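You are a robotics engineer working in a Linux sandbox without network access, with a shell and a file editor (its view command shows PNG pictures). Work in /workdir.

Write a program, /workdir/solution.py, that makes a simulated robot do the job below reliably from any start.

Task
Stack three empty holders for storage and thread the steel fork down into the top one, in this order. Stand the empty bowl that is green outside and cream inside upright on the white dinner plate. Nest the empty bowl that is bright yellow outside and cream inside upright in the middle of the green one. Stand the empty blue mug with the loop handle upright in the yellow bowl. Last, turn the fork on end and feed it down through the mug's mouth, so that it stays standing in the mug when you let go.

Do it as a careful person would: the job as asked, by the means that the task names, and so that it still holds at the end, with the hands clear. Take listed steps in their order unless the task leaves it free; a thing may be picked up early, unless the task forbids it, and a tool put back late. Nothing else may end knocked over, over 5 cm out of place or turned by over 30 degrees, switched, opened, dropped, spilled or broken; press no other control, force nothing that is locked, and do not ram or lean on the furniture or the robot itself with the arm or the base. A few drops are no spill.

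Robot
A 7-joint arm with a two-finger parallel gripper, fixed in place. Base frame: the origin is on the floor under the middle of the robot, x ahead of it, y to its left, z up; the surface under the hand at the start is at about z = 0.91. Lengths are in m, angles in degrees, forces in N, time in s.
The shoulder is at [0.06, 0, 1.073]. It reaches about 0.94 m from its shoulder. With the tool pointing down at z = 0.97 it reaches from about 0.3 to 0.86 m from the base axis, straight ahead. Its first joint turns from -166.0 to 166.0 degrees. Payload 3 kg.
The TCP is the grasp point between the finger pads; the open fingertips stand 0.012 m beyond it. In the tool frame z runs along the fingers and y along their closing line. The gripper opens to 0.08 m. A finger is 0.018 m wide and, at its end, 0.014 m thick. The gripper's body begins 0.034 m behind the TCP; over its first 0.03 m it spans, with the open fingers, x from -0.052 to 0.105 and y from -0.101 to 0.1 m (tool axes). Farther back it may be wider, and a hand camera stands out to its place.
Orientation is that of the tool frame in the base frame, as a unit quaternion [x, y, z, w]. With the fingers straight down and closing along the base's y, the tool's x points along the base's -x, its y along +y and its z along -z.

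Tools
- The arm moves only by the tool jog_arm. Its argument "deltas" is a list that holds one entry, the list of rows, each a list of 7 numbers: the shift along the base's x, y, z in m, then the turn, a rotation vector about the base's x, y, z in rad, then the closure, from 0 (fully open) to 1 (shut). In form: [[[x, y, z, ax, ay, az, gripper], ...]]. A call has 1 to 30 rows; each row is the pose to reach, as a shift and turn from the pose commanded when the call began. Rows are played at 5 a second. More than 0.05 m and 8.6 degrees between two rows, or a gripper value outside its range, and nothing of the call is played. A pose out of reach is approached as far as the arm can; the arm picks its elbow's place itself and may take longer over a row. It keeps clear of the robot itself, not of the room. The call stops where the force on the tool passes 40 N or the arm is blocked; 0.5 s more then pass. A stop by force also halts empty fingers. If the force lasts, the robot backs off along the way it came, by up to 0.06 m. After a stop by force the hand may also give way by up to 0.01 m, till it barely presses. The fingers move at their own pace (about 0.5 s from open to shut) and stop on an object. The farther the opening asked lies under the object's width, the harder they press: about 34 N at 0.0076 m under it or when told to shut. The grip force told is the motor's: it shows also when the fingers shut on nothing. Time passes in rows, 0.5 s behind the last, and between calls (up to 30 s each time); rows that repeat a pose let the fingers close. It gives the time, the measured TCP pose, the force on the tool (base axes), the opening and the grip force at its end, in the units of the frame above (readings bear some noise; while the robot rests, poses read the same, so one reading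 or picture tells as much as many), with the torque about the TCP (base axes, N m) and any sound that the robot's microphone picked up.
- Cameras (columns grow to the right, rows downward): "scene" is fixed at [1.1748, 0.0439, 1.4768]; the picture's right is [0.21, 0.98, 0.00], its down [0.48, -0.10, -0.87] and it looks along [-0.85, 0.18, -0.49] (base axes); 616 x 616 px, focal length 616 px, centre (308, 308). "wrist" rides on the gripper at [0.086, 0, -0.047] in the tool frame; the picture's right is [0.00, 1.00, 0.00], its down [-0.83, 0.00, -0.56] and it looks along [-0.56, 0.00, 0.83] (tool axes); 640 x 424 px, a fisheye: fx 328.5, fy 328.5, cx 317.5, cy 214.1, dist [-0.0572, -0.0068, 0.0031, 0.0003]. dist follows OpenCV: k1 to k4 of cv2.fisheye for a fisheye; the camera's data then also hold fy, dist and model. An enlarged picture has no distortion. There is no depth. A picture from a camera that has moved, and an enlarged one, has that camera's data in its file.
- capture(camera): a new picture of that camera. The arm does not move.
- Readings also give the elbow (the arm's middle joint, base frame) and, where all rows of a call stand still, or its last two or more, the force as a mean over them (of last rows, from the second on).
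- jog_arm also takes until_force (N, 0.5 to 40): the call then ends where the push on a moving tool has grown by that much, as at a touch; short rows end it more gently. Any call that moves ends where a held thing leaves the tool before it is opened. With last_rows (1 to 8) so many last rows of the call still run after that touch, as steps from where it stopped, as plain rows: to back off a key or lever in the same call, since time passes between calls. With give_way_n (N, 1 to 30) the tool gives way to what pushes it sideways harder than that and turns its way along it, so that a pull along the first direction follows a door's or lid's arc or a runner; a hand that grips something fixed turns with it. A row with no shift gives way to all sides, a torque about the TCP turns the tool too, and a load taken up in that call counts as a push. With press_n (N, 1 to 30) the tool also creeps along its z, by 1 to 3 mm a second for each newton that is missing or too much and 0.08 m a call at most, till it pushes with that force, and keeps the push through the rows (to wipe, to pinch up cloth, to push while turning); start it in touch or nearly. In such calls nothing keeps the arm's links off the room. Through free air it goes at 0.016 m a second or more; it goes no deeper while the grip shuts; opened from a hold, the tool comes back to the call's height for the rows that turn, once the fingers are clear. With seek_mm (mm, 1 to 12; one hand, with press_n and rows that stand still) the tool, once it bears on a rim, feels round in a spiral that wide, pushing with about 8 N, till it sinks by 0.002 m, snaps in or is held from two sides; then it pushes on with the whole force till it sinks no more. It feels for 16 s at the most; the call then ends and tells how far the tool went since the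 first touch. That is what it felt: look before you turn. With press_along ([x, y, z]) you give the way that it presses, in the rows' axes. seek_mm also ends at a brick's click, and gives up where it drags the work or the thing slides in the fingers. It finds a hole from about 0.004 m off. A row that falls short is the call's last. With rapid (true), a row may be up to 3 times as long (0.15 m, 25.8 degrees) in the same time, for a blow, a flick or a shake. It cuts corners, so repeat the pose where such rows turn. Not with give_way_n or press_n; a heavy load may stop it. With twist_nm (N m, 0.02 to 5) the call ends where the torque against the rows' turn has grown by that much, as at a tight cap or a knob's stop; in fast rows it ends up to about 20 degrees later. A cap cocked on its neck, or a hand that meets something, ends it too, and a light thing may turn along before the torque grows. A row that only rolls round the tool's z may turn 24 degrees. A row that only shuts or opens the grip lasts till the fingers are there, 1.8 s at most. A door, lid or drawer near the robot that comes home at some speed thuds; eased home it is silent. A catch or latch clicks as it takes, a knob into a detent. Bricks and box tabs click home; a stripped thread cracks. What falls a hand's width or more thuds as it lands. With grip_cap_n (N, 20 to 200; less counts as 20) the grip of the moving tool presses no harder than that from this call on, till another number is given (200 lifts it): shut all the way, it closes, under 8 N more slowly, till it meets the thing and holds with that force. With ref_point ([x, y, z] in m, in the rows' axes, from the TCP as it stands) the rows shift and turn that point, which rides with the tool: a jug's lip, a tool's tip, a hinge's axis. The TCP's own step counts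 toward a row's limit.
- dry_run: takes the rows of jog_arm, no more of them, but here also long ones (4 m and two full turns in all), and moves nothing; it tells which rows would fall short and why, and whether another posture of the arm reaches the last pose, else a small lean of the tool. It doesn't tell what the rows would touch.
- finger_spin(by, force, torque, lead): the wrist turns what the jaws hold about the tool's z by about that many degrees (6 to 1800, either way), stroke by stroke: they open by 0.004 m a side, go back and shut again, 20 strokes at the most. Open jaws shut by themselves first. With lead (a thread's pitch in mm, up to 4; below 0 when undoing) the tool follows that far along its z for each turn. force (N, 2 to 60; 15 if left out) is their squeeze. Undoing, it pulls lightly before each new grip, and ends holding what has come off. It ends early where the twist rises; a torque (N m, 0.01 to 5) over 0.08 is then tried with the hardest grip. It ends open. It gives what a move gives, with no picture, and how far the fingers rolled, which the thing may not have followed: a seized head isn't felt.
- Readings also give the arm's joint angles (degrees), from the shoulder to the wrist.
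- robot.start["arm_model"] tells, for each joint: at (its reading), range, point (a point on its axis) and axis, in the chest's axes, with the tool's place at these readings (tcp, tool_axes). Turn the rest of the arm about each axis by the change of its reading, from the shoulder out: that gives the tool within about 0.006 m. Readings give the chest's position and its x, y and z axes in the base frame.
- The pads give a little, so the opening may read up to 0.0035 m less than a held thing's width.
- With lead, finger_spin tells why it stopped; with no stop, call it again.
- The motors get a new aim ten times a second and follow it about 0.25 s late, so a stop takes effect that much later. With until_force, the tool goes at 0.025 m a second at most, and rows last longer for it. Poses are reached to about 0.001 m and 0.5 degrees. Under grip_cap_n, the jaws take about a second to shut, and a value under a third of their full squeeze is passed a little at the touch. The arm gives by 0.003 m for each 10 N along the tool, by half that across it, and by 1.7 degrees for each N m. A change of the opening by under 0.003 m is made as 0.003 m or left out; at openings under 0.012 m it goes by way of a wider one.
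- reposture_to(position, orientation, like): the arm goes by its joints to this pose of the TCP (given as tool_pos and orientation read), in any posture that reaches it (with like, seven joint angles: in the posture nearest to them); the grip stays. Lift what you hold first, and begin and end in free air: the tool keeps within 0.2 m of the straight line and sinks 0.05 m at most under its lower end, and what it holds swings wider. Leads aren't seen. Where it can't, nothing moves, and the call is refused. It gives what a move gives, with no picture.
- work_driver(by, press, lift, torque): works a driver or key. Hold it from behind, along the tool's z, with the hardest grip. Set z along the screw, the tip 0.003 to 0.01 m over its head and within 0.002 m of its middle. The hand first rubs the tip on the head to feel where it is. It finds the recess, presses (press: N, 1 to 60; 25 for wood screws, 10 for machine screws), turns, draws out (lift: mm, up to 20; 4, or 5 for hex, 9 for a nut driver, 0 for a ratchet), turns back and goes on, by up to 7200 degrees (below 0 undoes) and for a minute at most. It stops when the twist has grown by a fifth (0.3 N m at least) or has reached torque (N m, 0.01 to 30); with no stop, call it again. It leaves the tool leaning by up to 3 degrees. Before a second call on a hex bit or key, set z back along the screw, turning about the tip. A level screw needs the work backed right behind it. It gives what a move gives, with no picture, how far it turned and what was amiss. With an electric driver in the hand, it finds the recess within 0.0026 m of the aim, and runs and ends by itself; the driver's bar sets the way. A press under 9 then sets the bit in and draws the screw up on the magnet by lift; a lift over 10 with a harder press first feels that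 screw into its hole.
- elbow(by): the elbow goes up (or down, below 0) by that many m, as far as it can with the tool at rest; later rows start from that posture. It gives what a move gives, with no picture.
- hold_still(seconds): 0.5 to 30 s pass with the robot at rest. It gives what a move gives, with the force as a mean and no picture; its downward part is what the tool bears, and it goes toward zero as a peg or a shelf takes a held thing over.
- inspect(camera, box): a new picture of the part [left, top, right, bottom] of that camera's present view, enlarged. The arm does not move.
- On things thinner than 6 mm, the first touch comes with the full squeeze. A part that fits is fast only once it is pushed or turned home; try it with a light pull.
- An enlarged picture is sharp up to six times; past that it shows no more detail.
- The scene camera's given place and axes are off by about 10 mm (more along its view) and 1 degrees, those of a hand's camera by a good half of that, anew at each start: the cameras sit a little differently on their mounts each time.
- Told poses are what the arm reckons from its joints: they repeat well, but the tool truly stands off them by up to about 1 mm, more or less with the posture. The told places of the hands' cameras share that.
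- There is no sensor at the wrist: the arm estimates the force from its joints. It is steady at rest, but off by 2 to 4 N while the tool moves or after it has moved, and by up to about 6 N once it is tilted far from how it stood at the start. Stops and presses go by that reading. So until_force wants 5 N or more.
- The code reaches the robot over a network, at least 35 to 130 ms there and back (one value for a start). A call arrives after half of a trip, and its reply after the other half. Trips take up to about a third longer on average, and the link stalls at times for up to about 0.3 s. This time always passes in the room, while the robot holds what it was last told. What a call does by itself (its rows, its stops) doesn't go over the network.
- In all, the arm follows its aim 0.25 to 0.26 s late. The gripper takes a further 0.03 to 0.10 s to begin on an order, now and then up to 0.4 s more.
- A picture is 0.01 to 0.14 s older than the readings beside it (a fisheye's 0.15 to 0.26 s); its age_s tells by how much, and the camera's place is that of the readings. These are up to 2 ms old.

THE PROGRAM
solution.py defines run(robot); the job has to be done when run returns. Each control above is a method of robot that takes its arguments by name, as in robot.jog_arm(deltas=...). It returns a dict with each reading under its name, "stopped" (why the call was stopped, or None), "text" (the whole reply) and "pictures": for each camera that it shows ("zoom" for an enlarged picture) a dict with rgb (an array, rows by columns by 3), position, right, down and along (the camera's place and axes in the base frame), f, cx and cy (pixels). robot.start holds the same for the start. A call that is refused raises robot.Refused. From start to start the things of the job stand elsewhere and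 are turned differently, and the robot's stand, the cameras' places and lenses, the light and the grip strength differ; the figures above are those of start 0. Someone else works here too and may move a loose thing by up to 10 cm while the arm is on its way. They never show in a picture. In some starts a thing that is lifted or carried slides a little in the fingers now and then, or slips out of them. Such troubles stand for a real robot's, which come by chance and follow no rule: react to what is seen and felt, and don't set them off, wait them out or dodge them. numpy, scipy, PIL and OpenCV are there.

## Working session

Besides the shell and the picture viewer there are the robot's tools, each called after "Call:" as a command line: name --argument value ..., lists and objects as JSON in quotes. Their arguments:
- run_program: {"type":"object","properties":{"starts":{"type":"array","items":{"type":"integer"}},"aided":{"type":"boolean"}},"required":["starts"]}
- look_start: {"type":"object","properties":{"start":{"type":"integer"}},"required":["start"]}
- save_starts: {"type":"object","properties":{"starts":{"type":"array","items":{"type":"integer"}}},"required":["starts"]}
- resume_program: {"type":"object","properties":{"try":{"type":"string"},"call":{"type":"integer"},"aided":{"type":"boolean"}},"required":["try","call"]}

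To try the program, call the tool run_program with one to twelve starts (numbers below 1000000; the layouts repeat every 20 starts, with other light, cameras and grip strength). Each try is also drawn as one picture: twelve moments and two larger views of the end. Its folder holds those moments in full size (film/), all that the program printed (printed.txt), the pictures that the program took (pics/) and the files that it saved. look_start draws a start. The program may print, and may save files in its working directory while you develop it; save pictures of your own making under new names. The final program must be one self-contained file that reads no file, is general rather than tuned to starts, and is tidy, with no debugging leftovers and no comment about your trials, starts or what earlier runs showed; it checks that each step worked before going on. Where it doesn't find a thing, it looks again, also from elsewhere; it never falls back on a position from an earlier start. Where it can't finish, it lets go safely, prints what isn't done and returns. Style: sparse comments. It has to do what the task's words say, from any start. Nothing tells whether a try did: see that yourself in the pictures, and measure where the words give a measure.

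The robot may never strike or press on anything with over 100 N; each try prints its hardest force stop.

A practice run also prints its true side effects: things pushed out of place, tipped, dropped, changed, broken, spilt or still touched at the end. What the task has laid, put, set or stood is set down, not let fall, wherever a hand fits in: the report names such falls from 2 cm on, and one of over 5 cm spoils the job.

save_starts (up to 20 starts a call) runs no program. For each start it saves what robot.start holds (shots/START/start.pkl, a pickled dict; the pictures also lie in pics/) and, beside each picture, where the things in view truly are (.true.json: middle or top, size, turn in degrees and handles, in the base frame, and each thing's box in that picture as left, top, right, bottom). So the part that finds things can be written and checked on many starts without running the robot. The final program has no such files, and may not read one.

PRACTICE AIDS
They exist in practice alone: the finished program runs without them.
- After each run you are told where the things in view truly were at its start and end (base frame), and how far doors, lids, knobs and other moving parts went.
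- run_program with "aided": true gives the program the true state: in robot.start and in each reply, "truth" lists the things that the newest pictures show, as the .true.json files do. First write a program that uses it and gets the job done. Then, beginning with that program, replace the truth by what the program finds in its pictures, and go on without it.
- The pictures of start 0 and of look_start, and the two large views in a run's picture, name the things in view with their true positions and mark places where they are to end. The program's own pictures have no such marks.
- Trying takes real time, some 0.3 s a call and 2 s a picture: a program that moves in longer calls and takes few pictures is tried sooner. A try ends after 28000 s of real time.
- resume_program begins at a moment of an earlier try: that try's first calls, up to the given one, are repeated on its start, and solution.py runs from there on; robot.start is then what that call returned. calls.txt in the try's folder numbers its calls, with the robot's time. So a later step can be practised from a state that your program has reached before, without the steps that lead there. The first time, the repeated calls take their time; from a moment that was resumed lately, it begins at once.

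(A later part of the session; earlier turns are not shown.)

```bash
cd /workdir && ls && ls dev && wc -l dev/p*.py && cat dev/p0_head.py dev/p1_view.py
```

```text
dev
pics
runs
shots
solution.py
start0
base.py
build.sh
c1.py
dbg.py
e1.py
e2.py
e3.py
e4.py
e5.py
e6.py
e7.py
ed.py
kin.py
lint.py
mont.py
mounts.pkl
mounts2.pkl
p0_head.py
p1_view.py
p2_rim.py
p3_fork.py
p4_arm.py
p5_job.py
show.py
sum.py
t1.py
t10.py
t11.py
t12.py
t13.py
t14.py
t15.py
t16.py
t17.py
t18.py
t19.py
t2.py
t20.py
t21.py
t22.py
t23.py
t24.py
t3.py
t4.py
t5.py
t6.py
t7.py
t8.py
t9.py
tutil.py
  117 dev/p0_head.py
  190 dev/p1_view.py
  186 dev/p2_rim.py
  108 dev/p3_fork.py
  173 dev/p4_arm.py
  491 dev/p5_job.py
 1265 total
"""Stack two bowls and a mug on the plate, then stand the fork in the mug.

Poses are [x, y, z, yaw, pitch, roll]; yaw is not wrapped, as it goes with the last joint.
"""
from collections import namedtuple
from contextlib import suppress
from copy import copy
from functools import cached_property

import cv2
import numpy as np
from scipy.interpolate import RegularGridInterpolator
from scipy.ndimage import distance_transform_edt
from scipy.optimize import least_squares
from scipy.spatial.transform import Rotation

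UP = np.array([0.0, 0.0, 1.0])
COUNTER = 0.91

# profile: (radius, depth under the rim) down the outside; seam: radius at which the colour begins;
# wall, lean and bite: where, how slanted and how deep the rim is pinched
Shape = namedtuple("Shape", "profile seam wall lean bite")
BOWL = Shape(((0.075, 0), (0.0715, 0.013), (0.066, 0.026), (0.058, 0.038), (0.046, 0.051), (0.031, 0.068)),
             0.0730, 0.0725, 19.0, 0.007)
MUG = Shape(((0.039, 0), (0.039, 0.02), (0.039, 0.04), (0.039, 0.065), (0.039, 0.095)), 0.0378, 0.0368, 0.0, 0.016)
MUG_DEPTH = 0.087
PLATE = Shape(((0.135, 0), (0.075, 0.025)), 0.1345, 0.0, 0.0, 0.0)
SHAPES = {"plate": PLATE, "green": BOWL, "yellow": BOWL, "mug": MUG}
TITLES = {"plate": "plate", "green": "green bowl", "yellow": "yellow bowl", "mug": "mug", "fork": "fork"}

# rise: from the plate's foot to the stacked rim; slack, tilt: how far off the middle of `within` it may stand
Step = namedtuple("Step", "onto rise within slack tilt")
STEPS = {"green": Step("plate", 0.074, "plate", 0.035, 7), "yellow": Step("green", 0.099, "plate", 0.04, 7),
         "mug": Step("yellow", 0.138, "yellow", 0.02, 11)}
ORDER = (*STEPS, "fork")


class Trouble(Exception):
    """A step did not work, but may be tried again."""


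class Blocked(Trouble):
    """The arm could not go the chosen way."""


class Moved(Trouble):
    """What the held thing goes onto is not in its place."""


class Lost(Exception):
    """The job can't be finished."""


def heading(degrees):
    a = np.radians(degrees)
    return np.stack([np.cos(a), np.sin(a), np.zeros_like(a)], -1)


def bearing(p):
    return np.degrees(np.arctan2(p[..., 1], p[..., 0]))


def wrap(degrees):
    return (degrees + 180) % 360 - 180


def unit(v):
    return v / (np.linalg.norm(v, axis=-1, keepdims=True) + 1e-12)


def apart(a, b):
    return np.hypot(a[..., 0] - b[..., 0], a[..., 1] - b[..., 1])


def tilt(normal):
    return np.degrees(np.arccos(np.clip(normal[2], -1, 1)))


def ramp(x, low, high):
    return np.clip((x - low) / (high - low), 0, 1)


def height(name):
    return SHAPES[name].profile[-1][1]


def stacked(name):
    return COUNTER + STEPS[name].rise


def disc(radius):
    return cv2.getStructuringElement(cv2.MORPH_ELLIPSE, (2 * radius + 1, 2 * radius + 1))


def combinations(*values):
    return np.stack(np.meshgrid(*values, indexing="ij"), -1).reshape(-1, len(values))


def grid(centre, half, step, z):
    d = np.arange(-half, half + step / 2, step)
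    return combinations(centre[0] + d, centre[1] + d, [z]).reshape(len(d), len(d), 3)


def tipping(normal):
    """The least turn that takes the upright to this normal."""
    return Rotation.from_quat([-normal[1], normal[0], 0, 1 + normal[2]]).as_matrix()


def circle(centre, normal, radius, angles):
    return centre + radius * heading(angles) @ tipping(normal).T


def within_reach(points):
    r = np.hypot(points[..., 0], points[..., 1])
    return (r > 0.25) & (r < 0.92) & (np.abs(bearing(points)) < 140)


class View:
    """A picture, with its camera's model and the colour maps drawn from it."""

    def __init__(self, picture, mount=(0.0,) * 6, screens=()):
        self.rgb = np.asarray(picture["rgb"])
        self.focal = np.array([picture["f"], picture.get("fy", picture["f"])])
        self.middle = np.array([picture["cx"], picture["cy"]])
        self.lens = picture["dist"] if picture.get("model") == "fisheye" else None
        axes = np.column_stack([picture["right"], picture["down"], picture["along"]])
        self.told = np.array(picture["position"], float), Rotation.from_matrix(axes).as_matrix()
        self.screens = tuple(screens)
        self.correct(mount)

    def correct(self, mount):
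        position, axes = self.told
        self.position = position + axes @ mount[:3]
        self.axes = axes @ Rotation.from_rotvec(mount[3:]).as_matrix()
        self.__dict__.pop("sight", None)

    def without(self, *screens):
        """The same view, blind where these clouds of points cover it."""
        view = copy(self)
        view.screens += screens
        view.__dict__.pop("sight", None)
        return view

    def pixels(self, points):
        d = (points - self.position) @ self.axes
        if self.lens is None:
            scale = 1 / np.maximum(d[..., 2], 1e-4)
        else:
            r = np.hypot(d[..., 0], d[..., 1]) + 1e-12
            t = np.minimum(np.arctan2(r, d[..., 2]), 1.5)
            scale = t * np.polyval([*self.lens[::-1], 1], t * t) / r
        return d[..., :2] * scale[..., None] * self.focal + self.middle

    @staticmethod
    def read(image, pixels):
        flat = np.clip(pixels, -9, 9000).reshape(-1, 2).astype(np.float32)
        count = len(flat)
        flat = np.pad(flat, ((0, -count % 1024), (0, 0))).reshape(-1, 1024, 2)
        values = cv2.remap(image, flat, None, cv2.INTER_LINEAR, borderMode=cv2.BORDER_CONSTANT)
        return values.reshape(-1)[:count].reshape(pixels.shape[:-1])

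    def sample(self, image, points):
        """Values of a map at points in space, and whether each is in sight."""
        pixels = np.concatenate([self.pixels(part) for part in np.array_split(points, points.size // 200000 + 1)])
        return self.read(image, pixels), self.read(self.sight, pixels) > 0.99

    @cached_property
    def sight(self):
        mask = np.ones(self.rgb.shape[:2], np.uint8)
        if self.lens is not None:
            black = (cv2.blur(self.rgb, (5, 5)).max(2) < 14).astype(np.uint8)
            labels = cv2.connectedComponents(black)[1]
            corners = labels[[0, 0, -1, -1], [0, -1, 0, -1]]
            mask[np.isin(labels, corners[corners > 0])] = 0
        for points in self.screens:
            cv2.fillConvexPoly(mask, cv2.convexHull(self.pixels(points).clip(-2000, 2000).astype(np.int32)), 0)
        return cv2.erode(mask, disc(5), borderValue=1).astype(np.float32)

    @cached_property
    def balanced(self):
        """Colours scaled so that the common grey of the picture is 1."""
        rgb = self.rgb.astype(np.float32) + 1
        top, low = rgb.max(2), rgb.min(2)
        grey = (top - low < 0.25 * top) & (top > 70) & (top < 250)
        pool = rgb[grey] if grey.sum() > 2000 else rgb.reshape(-1, 3)
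        return rgb / (np.median(pool / pool.mean(1, keepdims=True), 0) * np.median(pool.mean(1)))

    @cached_property
    def light(self):
        return np.log(self.balanced.mean(2) + 0.05)

    @property
    def chroma(self):
        r, g, b = cv2.split(self.balanced)
        return {"green": g - 0.7 * r - 0.3 * b - np.maximum(b - g, 0),
                "yellow": (r + g) / 2 - b - 2 * np.maximum(g - 1.05 * r, 0) - 2 * np.maximum(r - 1.25 * g, 0),
                "mug": b - (r + g) / 2 - np.maximum(g - b, 0) - 0.5 * np.maximum(g - r, 0)}

    @cached_property
    def tint(self):
        """For each thing, how surely a pixel has its colour."""
        top = self.balanced.max(2) + 0.08
        limits = {"green": (0.12, 0.28), "yellow": (0.30, 0.50), "mug": (0.24, 0.38)}
        return {name: ramp(chroma / top, *limits[name]) for name, chroma in self.chroma.items()}

    @cached_property
    def hue(self):
        """For each thing, how far a pixel leans towards its colour."""
        top = self.balanced.max(2) + 0.4
        return {name: chroma / top for name, chroma in self.chroma.items()}

    def rising(self, name):
        """A map that steps up outwards across a thing's rim."""
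        return -0.6 * self.light if name == "plate" else self.hue[name] - 0.12 * self.light

    @cached_property
    def slope(self):
        smooth = cv2.GaussianBlur(self.light, (0, 0), 0.8)
        return cv2.Sobel(smooth, -1, 1, 0) / 8, cv2.Sobel(smooth, -1, 0, 1) / 8

    @cached_property
    def busy(self):
        return ramp(np.hypot(*self.slope), 0.015, 0.04)

    @cached_property
    def clutter(self):
        """Where the picture shows something bulky in place of the bare counter."""
        marks = (((self.busy > 0.3) | (self.vivid > 0.22)) * self.sight).astype(np.uint8)
        marks = cv2.morphologyEx(marks, cv2.MORPH_CLOSE, disc(7))
        return cv2.blur(cv2.morphologyEx(marks, cv2.MORPH_OPEN, disc(7)).astype(np.float32), (7, 7))

    @cached_property
    def vivid(self):
        smooth = cv2.GaussianBlur(self.balanced, (0, 0), 1.0)
        return (smooth.max(2) - smooth.min(2)) / (smooth.max(2) + 0.08)


def mean_seen(values, seen, least=0.5):
    return (values * seen).sum(-1) / np.maximum(seen.sum(-1), least * seen.shape[-1])


class Front(namedtuple("Front", "inward distance")):
    """The counter's front edge."""

    def inland(self, points):
        return points @ self.inward - self.distance


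def find_front(views, things):
    """The clearest straight edge at the counter's height between the robot and these things."""
    turns, distances = combinations(np.arange(-120, 120, 1.0), np.arange(0, 0.7, 0.005)).T
    keep = (things @ heading(turns).T > distances + 0.01).all(0)
    turns, distances = turns[keep, None], distances[keep, None, None]
    points = distances * heading(turns) + np.linspace(-0.5, 0.5, 40)[:, None] * heading(turns + 90) + COUNTER * UP
    steps, looks = 0, 0.5
    for view in views:
        (inner, seen), (outer, also) = (view.sample(view.light, points + k * heading(turns)) for k in (0.005, -0.005))
        steps, looks = steps + ramp(np.abs(inner - outer), 0.03, 0.15) * seen * also, looks + seen * also
    k = (steps / looks).mean(1).argmax()
    return Front(heading(turns[k, 0]), distances[k, 0, 0])


def map_clutter(views, known, front):
    """A function that tells how far points are from the bulky things on the counter, but for the known ones."""
    cell = 0.01
    span, levels = np.arange(-1.1, 1.1, cell), COUNTER + cell * np.arange(-1, 20)
    feet = combinations(span, span, [0]).reshape(len(span), len(span), 3)
    on_counter = front.inland(feet) > 0.03
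    points = feet[on_counter][:, None] + np.maximum(levels, COUNTER + cell)[:, None] * UP
    marks, looks = 0, 0.2
    for view in views:
        clutter, seen = view.sample(view.without(*known).clutter, points)
        marks, looks = marks + clutter, looks + seen
    filled = np.zeros((*on_counter.shape, len(levels)), bool)
    filled[on_counter] = np.logical_and.accumulate(marks / looks > 0.66, -1) & (levels < COUNTER + 0.145)
    gaps = distance_transform_edt(~filled, cell)
    return RegularGridInterpolator((span, span, levels), gaps - cell / 2, bounds_error=False, fill_value=1.0)


def vessel_score(view, name, centres):
    """How well a coloured wall with a pale inside fits at each of these rim centres."""
    shape, tint = SHAPES[name], view.tint[name]
    c, radius = centres[:, None], shape.profile[0][0]
    facing = bearing(view.position - centres)[:, None]
    near = heading(facing + np.arange(-60, 61, 20))
    wall, shown = [], []
    for (r0, d0), (r1, d1) in zip(shape.profile[:3], shape.profile[1:4]):
        points = c + near * (r0 + r1) / 2 - UP * (d0 + d1) / 2
        value, seen = view.sample(tint, points)
        outward = unit(near * (d1 - d0) - UP * (r0 - r1))
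        wall.append(value)
        shown.append(seen & ((unit(view.position - points) * outward).sum(-1) > 0.05))
    inside = view.sample(tint, c + 0.75 * radius * heading(facing + np.arange(0, 360, 30)))[0]
    beside = view.sample(tint, c + 1.25 * radius * heading(facing + np.arange(90, 271, 30)))[0]
    return mean_seen(np.hstack(wall), np.hstack(shown), 0.3) - 1.5 * inside.mean(1) - beside.mean(1)


def spot(view, name, level=None):
    """Roughly where a slanting view shows a coloured vessel, or None."""
    centres = grid([0, 0], 0.92, 0.01, level or COUNTER + height(name)).reshape(-1, 3)
    centres = centres[within_reach(centres) & (view.read(view.sight, view.pixels(centres)) > 0)]
    if not len(centres):
        return None
    scores = vessel_score(view, name, centres)
    return centres[scores.argmax()] if scores.max() > 0.5 else None
```

```bash
cd /workdir && cat dev/p5_job.py
```

```text
EYE, GAZE = np.array([0.086, 0.0, -0.047]), np.array([-0.44, 0.0, 0.9])
YAWS = np.arange(-105, 196, 15.0)
FORK_LEAN = 20.0

# Grips on the fork: camera towards the tines (1) or the handle (-1), pitch, roll, place along it
STANDING_GRIPS = np.array([(1, 30, 0, -0.058), (1, 25, 0, -0.064)])
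FETCHING_GRIPS = np.vstack([combinations([1, -1], [0, 15, 28], [0], [-0.05, -0.025, 0]),
                            combinations([1, -1], [0, 15], [-11, 11], [-0.005])])

# How a vessel was taken: its rim in the tool frame, what fit_slide made of that, and its handle's side
Taken = namedtuple("Taken", "hold slide handle")


def rim_grasp(name, rim, yaw, side):
    shape, tipped = SHAPES[name], tipping(rim.normal)
    axes = tipped @ axes_of(np.array([0, 0, 0, yaw, 0, side * shape.lean]))
    place = rim.centre + side * shape.wall * tipped @ heading(yaw + 90) + shape.bite * axes[:, 2]
    return np.r_[place, angles_of(axes, yaw)]


def levelled(hold, centre, yaw):
    """The pose that holds a rim level at this centre."""
    x, y, z = hold.normal
    return pose_with(hold.centre, centre, [yaw, *np.degrees([np.arcsin(x), np.arctan2(-y, -z)])])


def fork_grasp(fork, grip):
    """The pose at which the open fingers straddle the fork and touch the counter."""
    side, pitch, roll, along = grip
    place = fork.origin + along * fork.axes[:, 0]
    middle = bearing(place) + 45
    pose = np.r_[place, middle + wrap(bearing(-side * fork.axes[:, 0]) - middle), pitch, roll]
    tips = combinations([-0.009, 0.009], [-0.027, 0.027], [0.012]) @ axes_of(pose).T
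    return at_height(pose, COUNTER - tips[:, 2].min())


class Job:
    def __init__(self, robot):
        self.robot, self.arm = robot, Arm(robot)
        self.mount, self.front, self.clutter = np.zeros(6), None, None
        self.rims, self.handle, self.fork, self.mug_spot = {}, heading(0), None, None
        self.held = self.hold = self.taken = self.grip = self.chosen = None
        self.done, self.seated, self.homes, self.shunned, self.fetches = [], set(), {}, [], 0

    # Looking

    def look(self):
        picture = self.robot.capture(camera="wrist")["pictures"]["wrist"]
        return View(picture, self.mount, self.arm.fingers())

    def glance(self):
        """Where the fixed camera sees the stacked mug, if it does."""
        return spot(View(self.robot.capture(camera="scene")["pictures"]["scene"]), "mug", stacked("mug"))

    def peer(self, aim, distance, yaw, pitch, used=()):
        """Look at a place from the nearest convenient stand to the given one, but not from the used sides."""
        arm, options = self.arm, combinations(bearing(aim) + YAWS, [pitch, 0, -15])
        wanted = np.array([pose_with(EYE + distance * GAZE, aim, [*option, 0]) for option in options])
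        poses = raised(wanted)
        cost = 3 * arm.strain(poses) + np.abs(options - [yaw, pitch]).sum(1) / 120 + 4 * apart(poses, wanted)
        cost += sum(2 * ramp(np.abs(wrap(options[:, 0] - side)), 100, 0) for side in used)
        arm.move(raised(arm.pose), poses[(cost + self.crowding(carried(poses))).argmin()])
        return self.look()

    def circle_round(self, aim, *stands):
        """Views of a place at these distances and pitches, each from a new side."""
        used = []
        for distance, pitch in stands:
            yield self.peer(aim, distance, self.arm.pose[3], pitch, used)
            used.append(self.arm.pose[3])

    def sweep(self, low=-60, high=100):
        """Views of the counter between two bearings, out from the near side and back from the far one."""
        bearings = np.linspace(high, low, int((high - low) / 40) + 2)
        stands = [(b, 35 * (-1) ** (k + 1), 0) for k, b in enumerate(bearings)] + [(b, 165, 15) for b in bearings[::-1]]
        for b, turn, pitch in stands:
            yield self.peer(0.62 * heading(b) + COUNTER * UP, 0.45, b + turn, pitch)

    def survey(self):
        scene = View(self.robot.start["pictures"]["scene"])
        self.rims = {name: Rim(place, UP, 0, None) for name in STEPS if (place := spot(scene, name)) is not None}
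        spread = [bearing(rim.centre) for rim in self.rims.values()] + [-40, 70] * (len(self.rims) < len(STEPS))
        self.take_stock(list(self.sweep(min(spread) - 5, max(spread) + 15)))
        for name in SHAPES:
            if name not in self.rims:
                self.seek(name)

    def take_stock(self, views):
        for _ in range(2):
            sightings = [(view, name, rim) for view in views for name in SHAPES if (rim := search(view, name))]
            if sightings:
                self.mount = calibrate(sightings)
        for name in SHAPES:
            rims = [rim for _, seen, rim in sightings if seen == name]
            if rims:
                self.rims[name] = max(rims, key=lambda rim: sum(
                    other.support * (apart(other.centre, rim.centre) < 0.02) for other in rims) + rim.support)
        if "mug" in self.rims:
            self.handle = handle_side(views, self.rims["mug"])
        bare = [self.past_dishes(view) for view in views]
        self.front = find_front(bare, np.reshape([rim.centre for rim in self.rims.values()], (-1, 3)))
        self.fork = likeliest_fork(bare, self.front)
        known = [self.body(name) for name in (*self.rims, *["fork"] * (self.fork is not None))]
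        self.clutter = map_clutter(views, known, self.front)

    def past_dishes(self, view):
        return view.without(*(self.body(name) for name in self.rims))

    def body(self, name):
        if name == "fork":
            return self.fork.origin + OUTLINE @ self.fork.axes.T
        rim = self.rims[name]
        points = solid(name, rim)
        if name == "mug":
            loop = combinations([0.04, 0.08], [-0.01, 0.01], [-0.075, -0.012])
            points = np.vstack([points, rim.centre + loop @ [self.handle, np.cross(UP, self.handle), rim.normal]])
        return points

    def notice(self, view, name, half):
        """Find a thing on the stack or near where it last was, and remember it."""
        layers = list(SHAPES)
        clear = view.without(*(self.body(other) for other in layers[layers.index(name) + 1:] if other in self.rims))
        rim = None
        if name in STEPS and STEPS[name].onto in self.rims:
            rim = find_rim(clear, name, np.r_[self.rims[STEPS[name].onto].centre[:2], stacked(name)], 0.04)
        if not rim and name in self.rims:
            last = self.rims[name].centre
            rim = find_rim(clear, name, np.r_[last[:2], COUNTER + height(name)], half) or find_rim(clear, name, last, half)
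        if rim:
            self.rims[name] = rim
            if name == "mug":
                self.handle = handle_side([view], rim)
        return bool(rim)

    def seek(self, name):
        """Look for a vessel or the plate where it last was, then from other sides, then everywhere."""
        if name in self.rims:
            for view in self.circle_round(self.rims[name].centre, (0.26, 10), (0.34, -15), (0.34, 0)):
                if self.notice(view, name, 0.18):
                    return view
        for view in self.sweep():
            if rim := search(view, name):
                self.rims[name] = rim
                view = self.peer(rim.centre, 0.26, self.arm.pose[3], 10)
                if self.notice(view, name, 0.05):
                    return view
        raise Lost(f"the {TITLES[name]} can't be found standing upright")

    def seek_fork(self):
        for everywhere in (False, True):
            if everywhere:
                self.fork = likeliest_fork([self.past_dishes(view) for view in self.sweep()], self.front)
            if self.fork is not None:
                place = np.r_[self.fork.origin[:2], COUNTER]
                for view in self.circle_round(place, (0.3, 20), (0.33, 20), (0.36, 20)):
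                    if fork := find_fork(view, self.front, place, 0.2):
                        self.fork = fork
                        return
        raise Lost("the fork can't be found on the counter")

    # Checking

    def stands(self, name):
        rim, step = self.rims[name], STEPS[name]
        return (apart(rim.centre, self.rims[step.within].centre) < step.slack
                and abs(rim.centre[2] - stacked(name)) < 0.01 and tilt(rim.normal) < step.tilt)

    def check(self, name):
        """Look at a vessel and its neighbours, and tell whether it is in its place in the stack."""
        view = self.seek(name)
        for other in ("mug", "yellow", "plate"):
            if other != name and apart(self.rims[other].centre, self.rims[name].centre) < 0.3:
                self.notice(view, other, 0.12)
        if name == "mug" and self.stands(name):
            self.mug_spot = self.glance()
        return self.stands(name)

    def fork_stands(self):
        """Tell whether a fork that was last seen near the mug stands in it."""
        mug = self.rims["mug"].centre
        if self.fork is None or apart(self.fork.origin, mug) > 0.1:
            return False
        for view in self.circle_round(mug + 0.03 * UP, (0.28, 20), (0.28, 10), (0.28, 10)):
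            self.notice(view, "mug", 0.12)
            if fit_standing_fork(view, self.rims["mug"]).score > 0.52:
                self.notice(view, "yellow", 0.12)
                if apart(self.rims["mug"].centre, self.rims["yellow"].centre) > 0.03:
                    raise Lost("the mug has left its place")
                return True
        return False

    # Moving

    def gaps(self, points, *ignored):
        """How far each point is from the things of the job and any other clutter."""
        posts = [(rim.centre, SHAPES[name].profile[0][0]) for name, rim in self.rims.items() if name not in ignored]
        if "mug" in self.rims and "mug" not in ignored:
            posts.append((self.rims["mug"].centre + 0.055 * self.handle - 0.012 * UP, 0.023))
        gaps = self.clutter(points) if self.clutter else np.ones(points.shape[:-1])
        for top, radius in posts:
            gaps = np.minimum(gaps, np.maximum(apart(points, top) - radius, points[..., 2] - top[2]))
        return gaps

    def crowding(self, clouds, *ignored):
        risk = 2 * ramp(self.gaps(clouds, *ignored), 0.025, -0.005) ** 2
        return risk.max(-1) + 0.1 * risk.sum(-1)

    def easiest(self, poses, extra, hovers=None):
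        """The index of the pose that is best reached from above it, and that pose's cost."""
        hovers = shifted(poses, 0.07 * UP) if hovers is None else hovers
        cost = self.arm.strain(raised(hovers), hovers, poses) + np.abs(poses[:, 3] - self.arm.pose[3]) / 900 + extra
        for pose in self.shunned:
            cost += (apart(poses, pose) < 0.04) & (np.abs(poses[:, 3] - pose[3]) < 25)
        self.chosen = poses[cost.argmin()]
        return cost.argmin(), cost.min()

    def travel(self, pose):
        arm, high = self.arm, raised(pose)
        arm.go(raised(arm.pose), high)
        if np.linalg.norm(high - pose) > 0.002:
            arm.go(pose, touch=10)

    def follow(self):
        """Move what is known of the held thing along with the hand."""
        arm = self.arm
        if self.held == "fork":
            self.fork = Placing(arm.to_base(self.hold.origin), arm.axes @ self.hold.axes, self.hold.score)
        else:
            self.rims[self.held] = Rim(arm.to_base(self.hold.centre), arm.axes @ self.hold.normal, 0, None)
        if self.held == "mug":
            self.handle = heading(arm.pose[3] + self.taken.handle)

    def carry(self, goal):
        """Take the load to above the goal, as low as is safe, so that a slip does the least harm."""
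        arm = self.arm
        self.follow()
        poses = arm.leg(arm.pose, goal, 0.02)
        load = arm.to_tool(self.body(self.held))
        slack = 0.012 + (SHAPES[self.held].bite if self.held in SHAPES else 0.01)  # how far it can slide and be held
        points = carried(poses, np.vstack([HAND, load, load + slack * UP]))
        rises = COUNTER + 0.02 - points[..., 2].min(1)[:, None] + np.arange(0, 0.22, 0.005)
        risky = self.gaps(points[:, None] + rises[..., None, None] * UP, self.held).min(-1) < 0.015
        heights = poses[:, 2] + np.where(risky, rises + 0.005, rises[:, :1]).max(1)
        rows = np.arange(len(poses))
        poses = raised(at_height(poses, (heights - 0.015 * np.abs(rows - rows[:, None])).max(1)[:, None]), COUNTER)
        arm.insist(arm.trace(arm.leg(arm.pose, poses[0], 0.012), poses))

    def set_down(self, pose):
        if self.arm.move(shifted(pose, 0.025 * UP), touch=7):
            self.arm.move(shifted(pose, -0.015 * UP), step=0.003, touch=6)

    def close_on(self, name, widest):
        self.arm.grip(SHUT)
        if not self.arm.loaded or self.arm.width > widest:
            raise Blocked(f"the fingers missed the {TITLES[name]}")
        self.held = name

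    def let_go(self, back=0.04):
        arm = self.arm
        if self.held:
            self.follow()
        self.held, arm.load = None, np.zeros(3)
        if arm.closure > EASED:
            arm.grip(EASED)
        arm.move(drawn_back(arm.pose, back), step=0.015)
        arm.move(raised(arm.pose, arm.pose[2] + back))

    def put_back(self):
        """Set whatever is still held down on the counter, and clear the hand."""
        arm = self.arm
        if self.held and arm.loaded:
            if self.held == "fork":
                pose = self.fork_bed()
            else:
                centre = self.homes[self.held] + height(self.held) * UP
                pose = levelled(self.hold, centre, self.best_yaw(centre))
            with suppress(Trouble):
                self.carry(pose)
            if arm.loaded:
                self.set_down(at_height(arm.pose, pose[2]))
        self.let_go(0.04 if arm.pose[2] < SAFE + 0.05 else 0.01)

    # Bowls and mug

    def pick(self, name):
        arm, rim = self.arm, self.rims[name]
        options = combinations(bearing(rim.centre) + YAWS, [-1, 1])
        poses = np.array([rim_grasp(name, rim, *option) for option in options])
        hovers = at_height(poses, max(SAFE, rim.centre[2] + 0.1))
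        extra = self.crowding(carried(poses), name)
        if name == "mug":
            extra += 3 * ramp(unit(poses[:, :3] - rim.centre) @ self.handle, 0.2, 0.7)
        k, _ = self.easiest(poses, extra, hovers)
        arm.closure = 0.55
        self.travel(hovers[k])
        for gaps in ([0.045], [0.035, 0]):
            rim = find_rim(self.look(), name, rim.centre, 0.02)
            if not rim:
                raise Trouble(f"the {TITLES[name]} is no longer where it was")
            self.rims[name], grasp = rim, rim_grasp(name, rim, *options[k])
            arm.go(*(drawn_back(grasp, gap) for gap in gaps), touch=9)
        self.close_on(name, 0.008)
        axes = axes_of(grasp)
        self.hold = rim._replace(centre=(rim.centre - grasp[:3]) @ axes, normal=rim.normal @ axes)
        slide, _ = fit_slide(self.look(), name, self.hold, arm.position, arm.axes)
        self.taken, arm.load = Taken(self.hold, slide, bearing(self.handle) - arm.pose[3]), self.hold.centre
        self.seated.discard(name)
        self.homes.setdefault(name, np.r_[rim.centre[:2], COUNTER])

    def check_hold(self):
        """See how the vessel sits in the fingers now, and give the view past it."""
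        arm, view = self.arm, self.look()
        arm.check_load()
        slide, score = fit_slide(view, self.held, self.taken.hold, arm.position, arm.axes)
        if score > 0.4:
            self.hold = slid(self.taken.hold, *(slide - self.taken.slide))
        self.follow()
        return view.without(self.body(self.held))

    def best_yaw(self, centre, *ignored):
        """The yaw of the hand that best brings the held rim to this centre."""
        yaws = bearing(centre) + YAWS
        poses = np.array([levelled(self.hold, centre, yaw) for yaw in yaws])
        return yaws[self.easiest(poses, self.crowding(carried(poses), self.held, *ignored))[0]]

    def seat(self, yaw):
        """The pose that has the held vessel in its place in the stack."""
        centre = np.r_[self.rims[STEPS[self.held].onto].centre[:2], stacked(self.held)]
        if self.held == "mug":
            centre -= 0.005 * heading(yaw + self.taken.handle)  # leaves room for the handle
        return levelled(self.hold, centre, yaw)

    def place(self, name):
        arm, onto = self.arm, STEPS[name].onto
        for _ in range(5):
            yaw = self.best_yaw(np.r_[self.rims[onto].centre[:2], stacked(name)], onto)
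            self.carry(self.seat(yaw))
            self.aim(onto)
            seat = self.seat(yaw)
            if apart(seat, arm.pose) < 0.015:
                self.set_down(seat)
                self.check_hold()
                if arm.stopped and abs(self.rims[name].centre[2] - stacked(name)) < 0.013:
                    self.seated.add(name)
                    return self.let_go()
        raise Blocked(f"the {TITLES[name]} would not seat")

    def aim(self, onto):
        """Find what the held vessel goes onto."""
        before = self.rims[onto].centre
        rim = find_rim(self.check_hold(), onto, before, 0.03)
        for rise in (0.04, 0.06):
            if not rim:
                self.arm.go(raised(self.arm.pose, self.arm.pose[2] + rise), step=0.015)
                rim = find_rim(self.check_hold(), onto, before, 0.14)
        if not rim or (onto in STEPS and apart(rim.centre, before) > 0.015):
            raise Moved(f"the {TITLES[onto]} is no longer where it was")
        self.rims[onto] = rim

    def stack(self, name):
        if not (self.check(name) and name in self.seated):
            self.pick(name)
            self.place(name)
            if not self.check(name):
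                raise Trouble(f"the {TITLES[name]} does not stand as it should")
        self.done.append(name)

    # Fork

    def plan_fork(self, grips, extra=0):
        poses = np.array([fork_grasp(self.fork, grip) for grip in grips])
        k, cost = self.easiest(poses, self.crowding(carried(poses)) + extra)
        return grips[k], cost

    def pick_fork(self, grip):
        arm = self.arm
        arm.closure = 0.6
        self.travel(shifted(fork_grasp(self.fork, grip), 0.07 * UP))
        fork = fit_lying_fork(self.look(), self.fork)
        if fork.score < 0.55 or fork.axes[:, 0] @ self.fork.axes[:, 0] < 0.9:
            raise Trouble("the fork is no longer where it was")
        self.fork, grasp = fork, fork_grasp(fork, grip)
        arm.go(shifted(grasp, 0.03 * UP), shifted(grasp, 0.008 * UP), touch=9)
        arm.move(shifted(grasp, -0.008 * UP), step=0.002, touch=6)
        arm.go(shifted(arm.pose, 0.001 * UP))
        self.close_on("fork", 0.015)
        self.hold = Placing(arm.to_tool(fork.origin) * [1, 0, 1], arm.axes.T @ fork.axes, fork.score)
        self.grip, arm.load = grip, self.hold.origin
        self.homes.setdefault("fork", fork.origin)

    def fork_bed(self):
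        """The pose that lays the held fork where the hand can best take it the right way round."""
        arm, ends = self.arm, list(self.homes.values())
        places = [(a + b) / 2 for i, a in enumerate(ends) for b in ends[i:]]
        turns = Rotation.from_rotvec(np.arange(0, 360, 20)[:, None] * UP, degrees=True).as_matrix()
        forks = [Placing(place, turn, 0) for place in places for turn in turns]
        poses, later = (np.array([fork_grasp(fork, grip) for fork in forks]) for grip in (self.grip, STANDING_GRIPS[0]))
        lying = np.array([fork.origin + OUTLINE[::6] @ fork.axes.T + 0.02 * UP for fork in forks])
        extra = (self.crowding(lying) + self.crowding(carried(poses)) + self.crowding(carried(later))
                 + arm.strain(raised(later), later) + apart(poses, arm.pose)
                 + ramp(self.front.inland(lying).min(1), 0.05, 0))
        return poses[self.easiest(poses, extra)[0]]

    def check_fork(self, *stages):
        """See how the fork sits in the fingers now."""
        arm, view = self.arm, self.look()
        arm.check_load()
        self.follow()
        pivot = (arm.position - self.fork.origin) @ self.fork.axes * [1, 0, 0] + 0.005 * UP
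        fork = fit_fork(view, self.fork, stages, pivot, stiffness=0.003)
        if fork.score > 0.5:
            self.hold = Placing(arm.to_tool(fork.origin), arm.axes.T @ fork.axes, fork.score)

    def fork_pose(self, yaw, depth):
        """The pose that has the fork on end, leaning away from the hand, with its tip this deep in the mug."""
        mug, along = self.rims["mug"], self.hold.axes[:, 0]
        tip = mug.centre - depth * mug.normal - np.interp(depth, [0, MUG_DEPTH], [0.003, 0.016]) * heading(yaw)
        pitch = np.degrees(np.arctan2(along[2], along[0])) - 90 + FORK_LEAN
        return pose_with(self.hold.origin + self.hold.axes @ TIP, tip, [yaw, pitch, 0])

    def stand_fork(self):
        arm, mug = self.arm, self.rims["mug"]
        slipping = dict(x=(24, 2), y=(1, 1), pitch=(44, 2)), dict(x=(2, 0.5), y=(1, 0.5), pitch=(2, 0.5), yaw=(1, 0.5))
        self.check_fork(dict(x=(8, 0.5), y=(2, 0.5), z=(2, 1), yaw=(2, 0.5)))
        inwards = max(0.14 - self.front.inland(self.fork.origin), 0) * self.front.inward
        arm.go(shifted(arm.pose, 0.02 * UP), raised(shifted(arm.pose, inwards), SAFE + 0.02), step=0.02)
        self.check_fork(*slipping)
        yaws = bearing(mug.centre) + YAWS
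        poses, hovers = (np.array([self.fork_pose(yaw, depth) for yaw in yaws]) for depth in (MUG_DEPTH, -0.035))
        extra = self.crowding(carried(poses)) + 0.15 * (1 - heading(yaws) @ self.handle)
        yaw = yaws[self.easiest(poses, extra, hovers)[0]]
        arm.go(self.fork_pose(yaw, -0.035), step=0.02)
        self.check_fork(*slipping)
        seen = self.glance()
        if seen is not None and self.mug_spot is not None and apart(seen, self.mug_spot) > 0.025:
            raise Moved("the mug is no longer where it was")
        arm.go(self.fork_pose(yaw, -0.02))
        if arm.move(self.fork_pose(yaw, 0), self.fork_pose(yaw, MUG_DEPTH - 0.015), touch=6):
            arm.move(self.fork_pose(yaw, MUG_DEPTH + 0.003), step=0.002, touch=5)
        if arm.loaded and arm.pose[2] > self.fork_pose(yaw, MUG_DEPTH - 0.03)[2]:
            raise Blocked("the fork would not go in")
        self.let_go(0.07)

    def thread(self):
        if self.fork_stands():
            return self.done.append("fork")
        self.seek_fork()
        grip, cost = self.plan_fork(STANDING_GRIPS)
        if cost < 0.9 + 0.5 * self.fetches:
            self.pick_fork(grip)
            self.stand_fork()
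        else:
            self.pick_fork(self.plan_fork(FETCHING_GRIPS, np.abs(FETCHING_GRIPS) @ [0, 0, 0.025, 8])[0])
            self.put_back()
            self.fetches += 1

    def step_back(self):
        if self.done:
            self.done.pop()
        else:
            self.seek("plate")

    def work(self):
        self.survey()
        tries = dict.fromkeys(ORDER, 0)
        while len(self.done) < len(ORDER):
            name = ORDER[len(self.done)]
            tries[name] += 1
            if tries[name] > 10:
                raise Lost(f"the {TITLES[name]} could not be set in place")
            try:
                if name == "fork":
                    self.thread()
                else:
                    self.stack(name)
            except Trouble as trouble:
                print(f"Trying again: {trouble}")
                if isinstance(trouble, Blocked):
                    self.shunned.append(self.chosen)
                self.put_back()
                if isinstance(trouble, Moved):
                    self.step_back()


def run(robot):
    job = Job(robot)
    try:
        job.work()
    except (Lost, robot.Refused) as reason:
        job.put_back()
        print(f"Not done: {', '.join(TITLES[name] for name in ORDER[len(job.done):])} ({reason})")
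```

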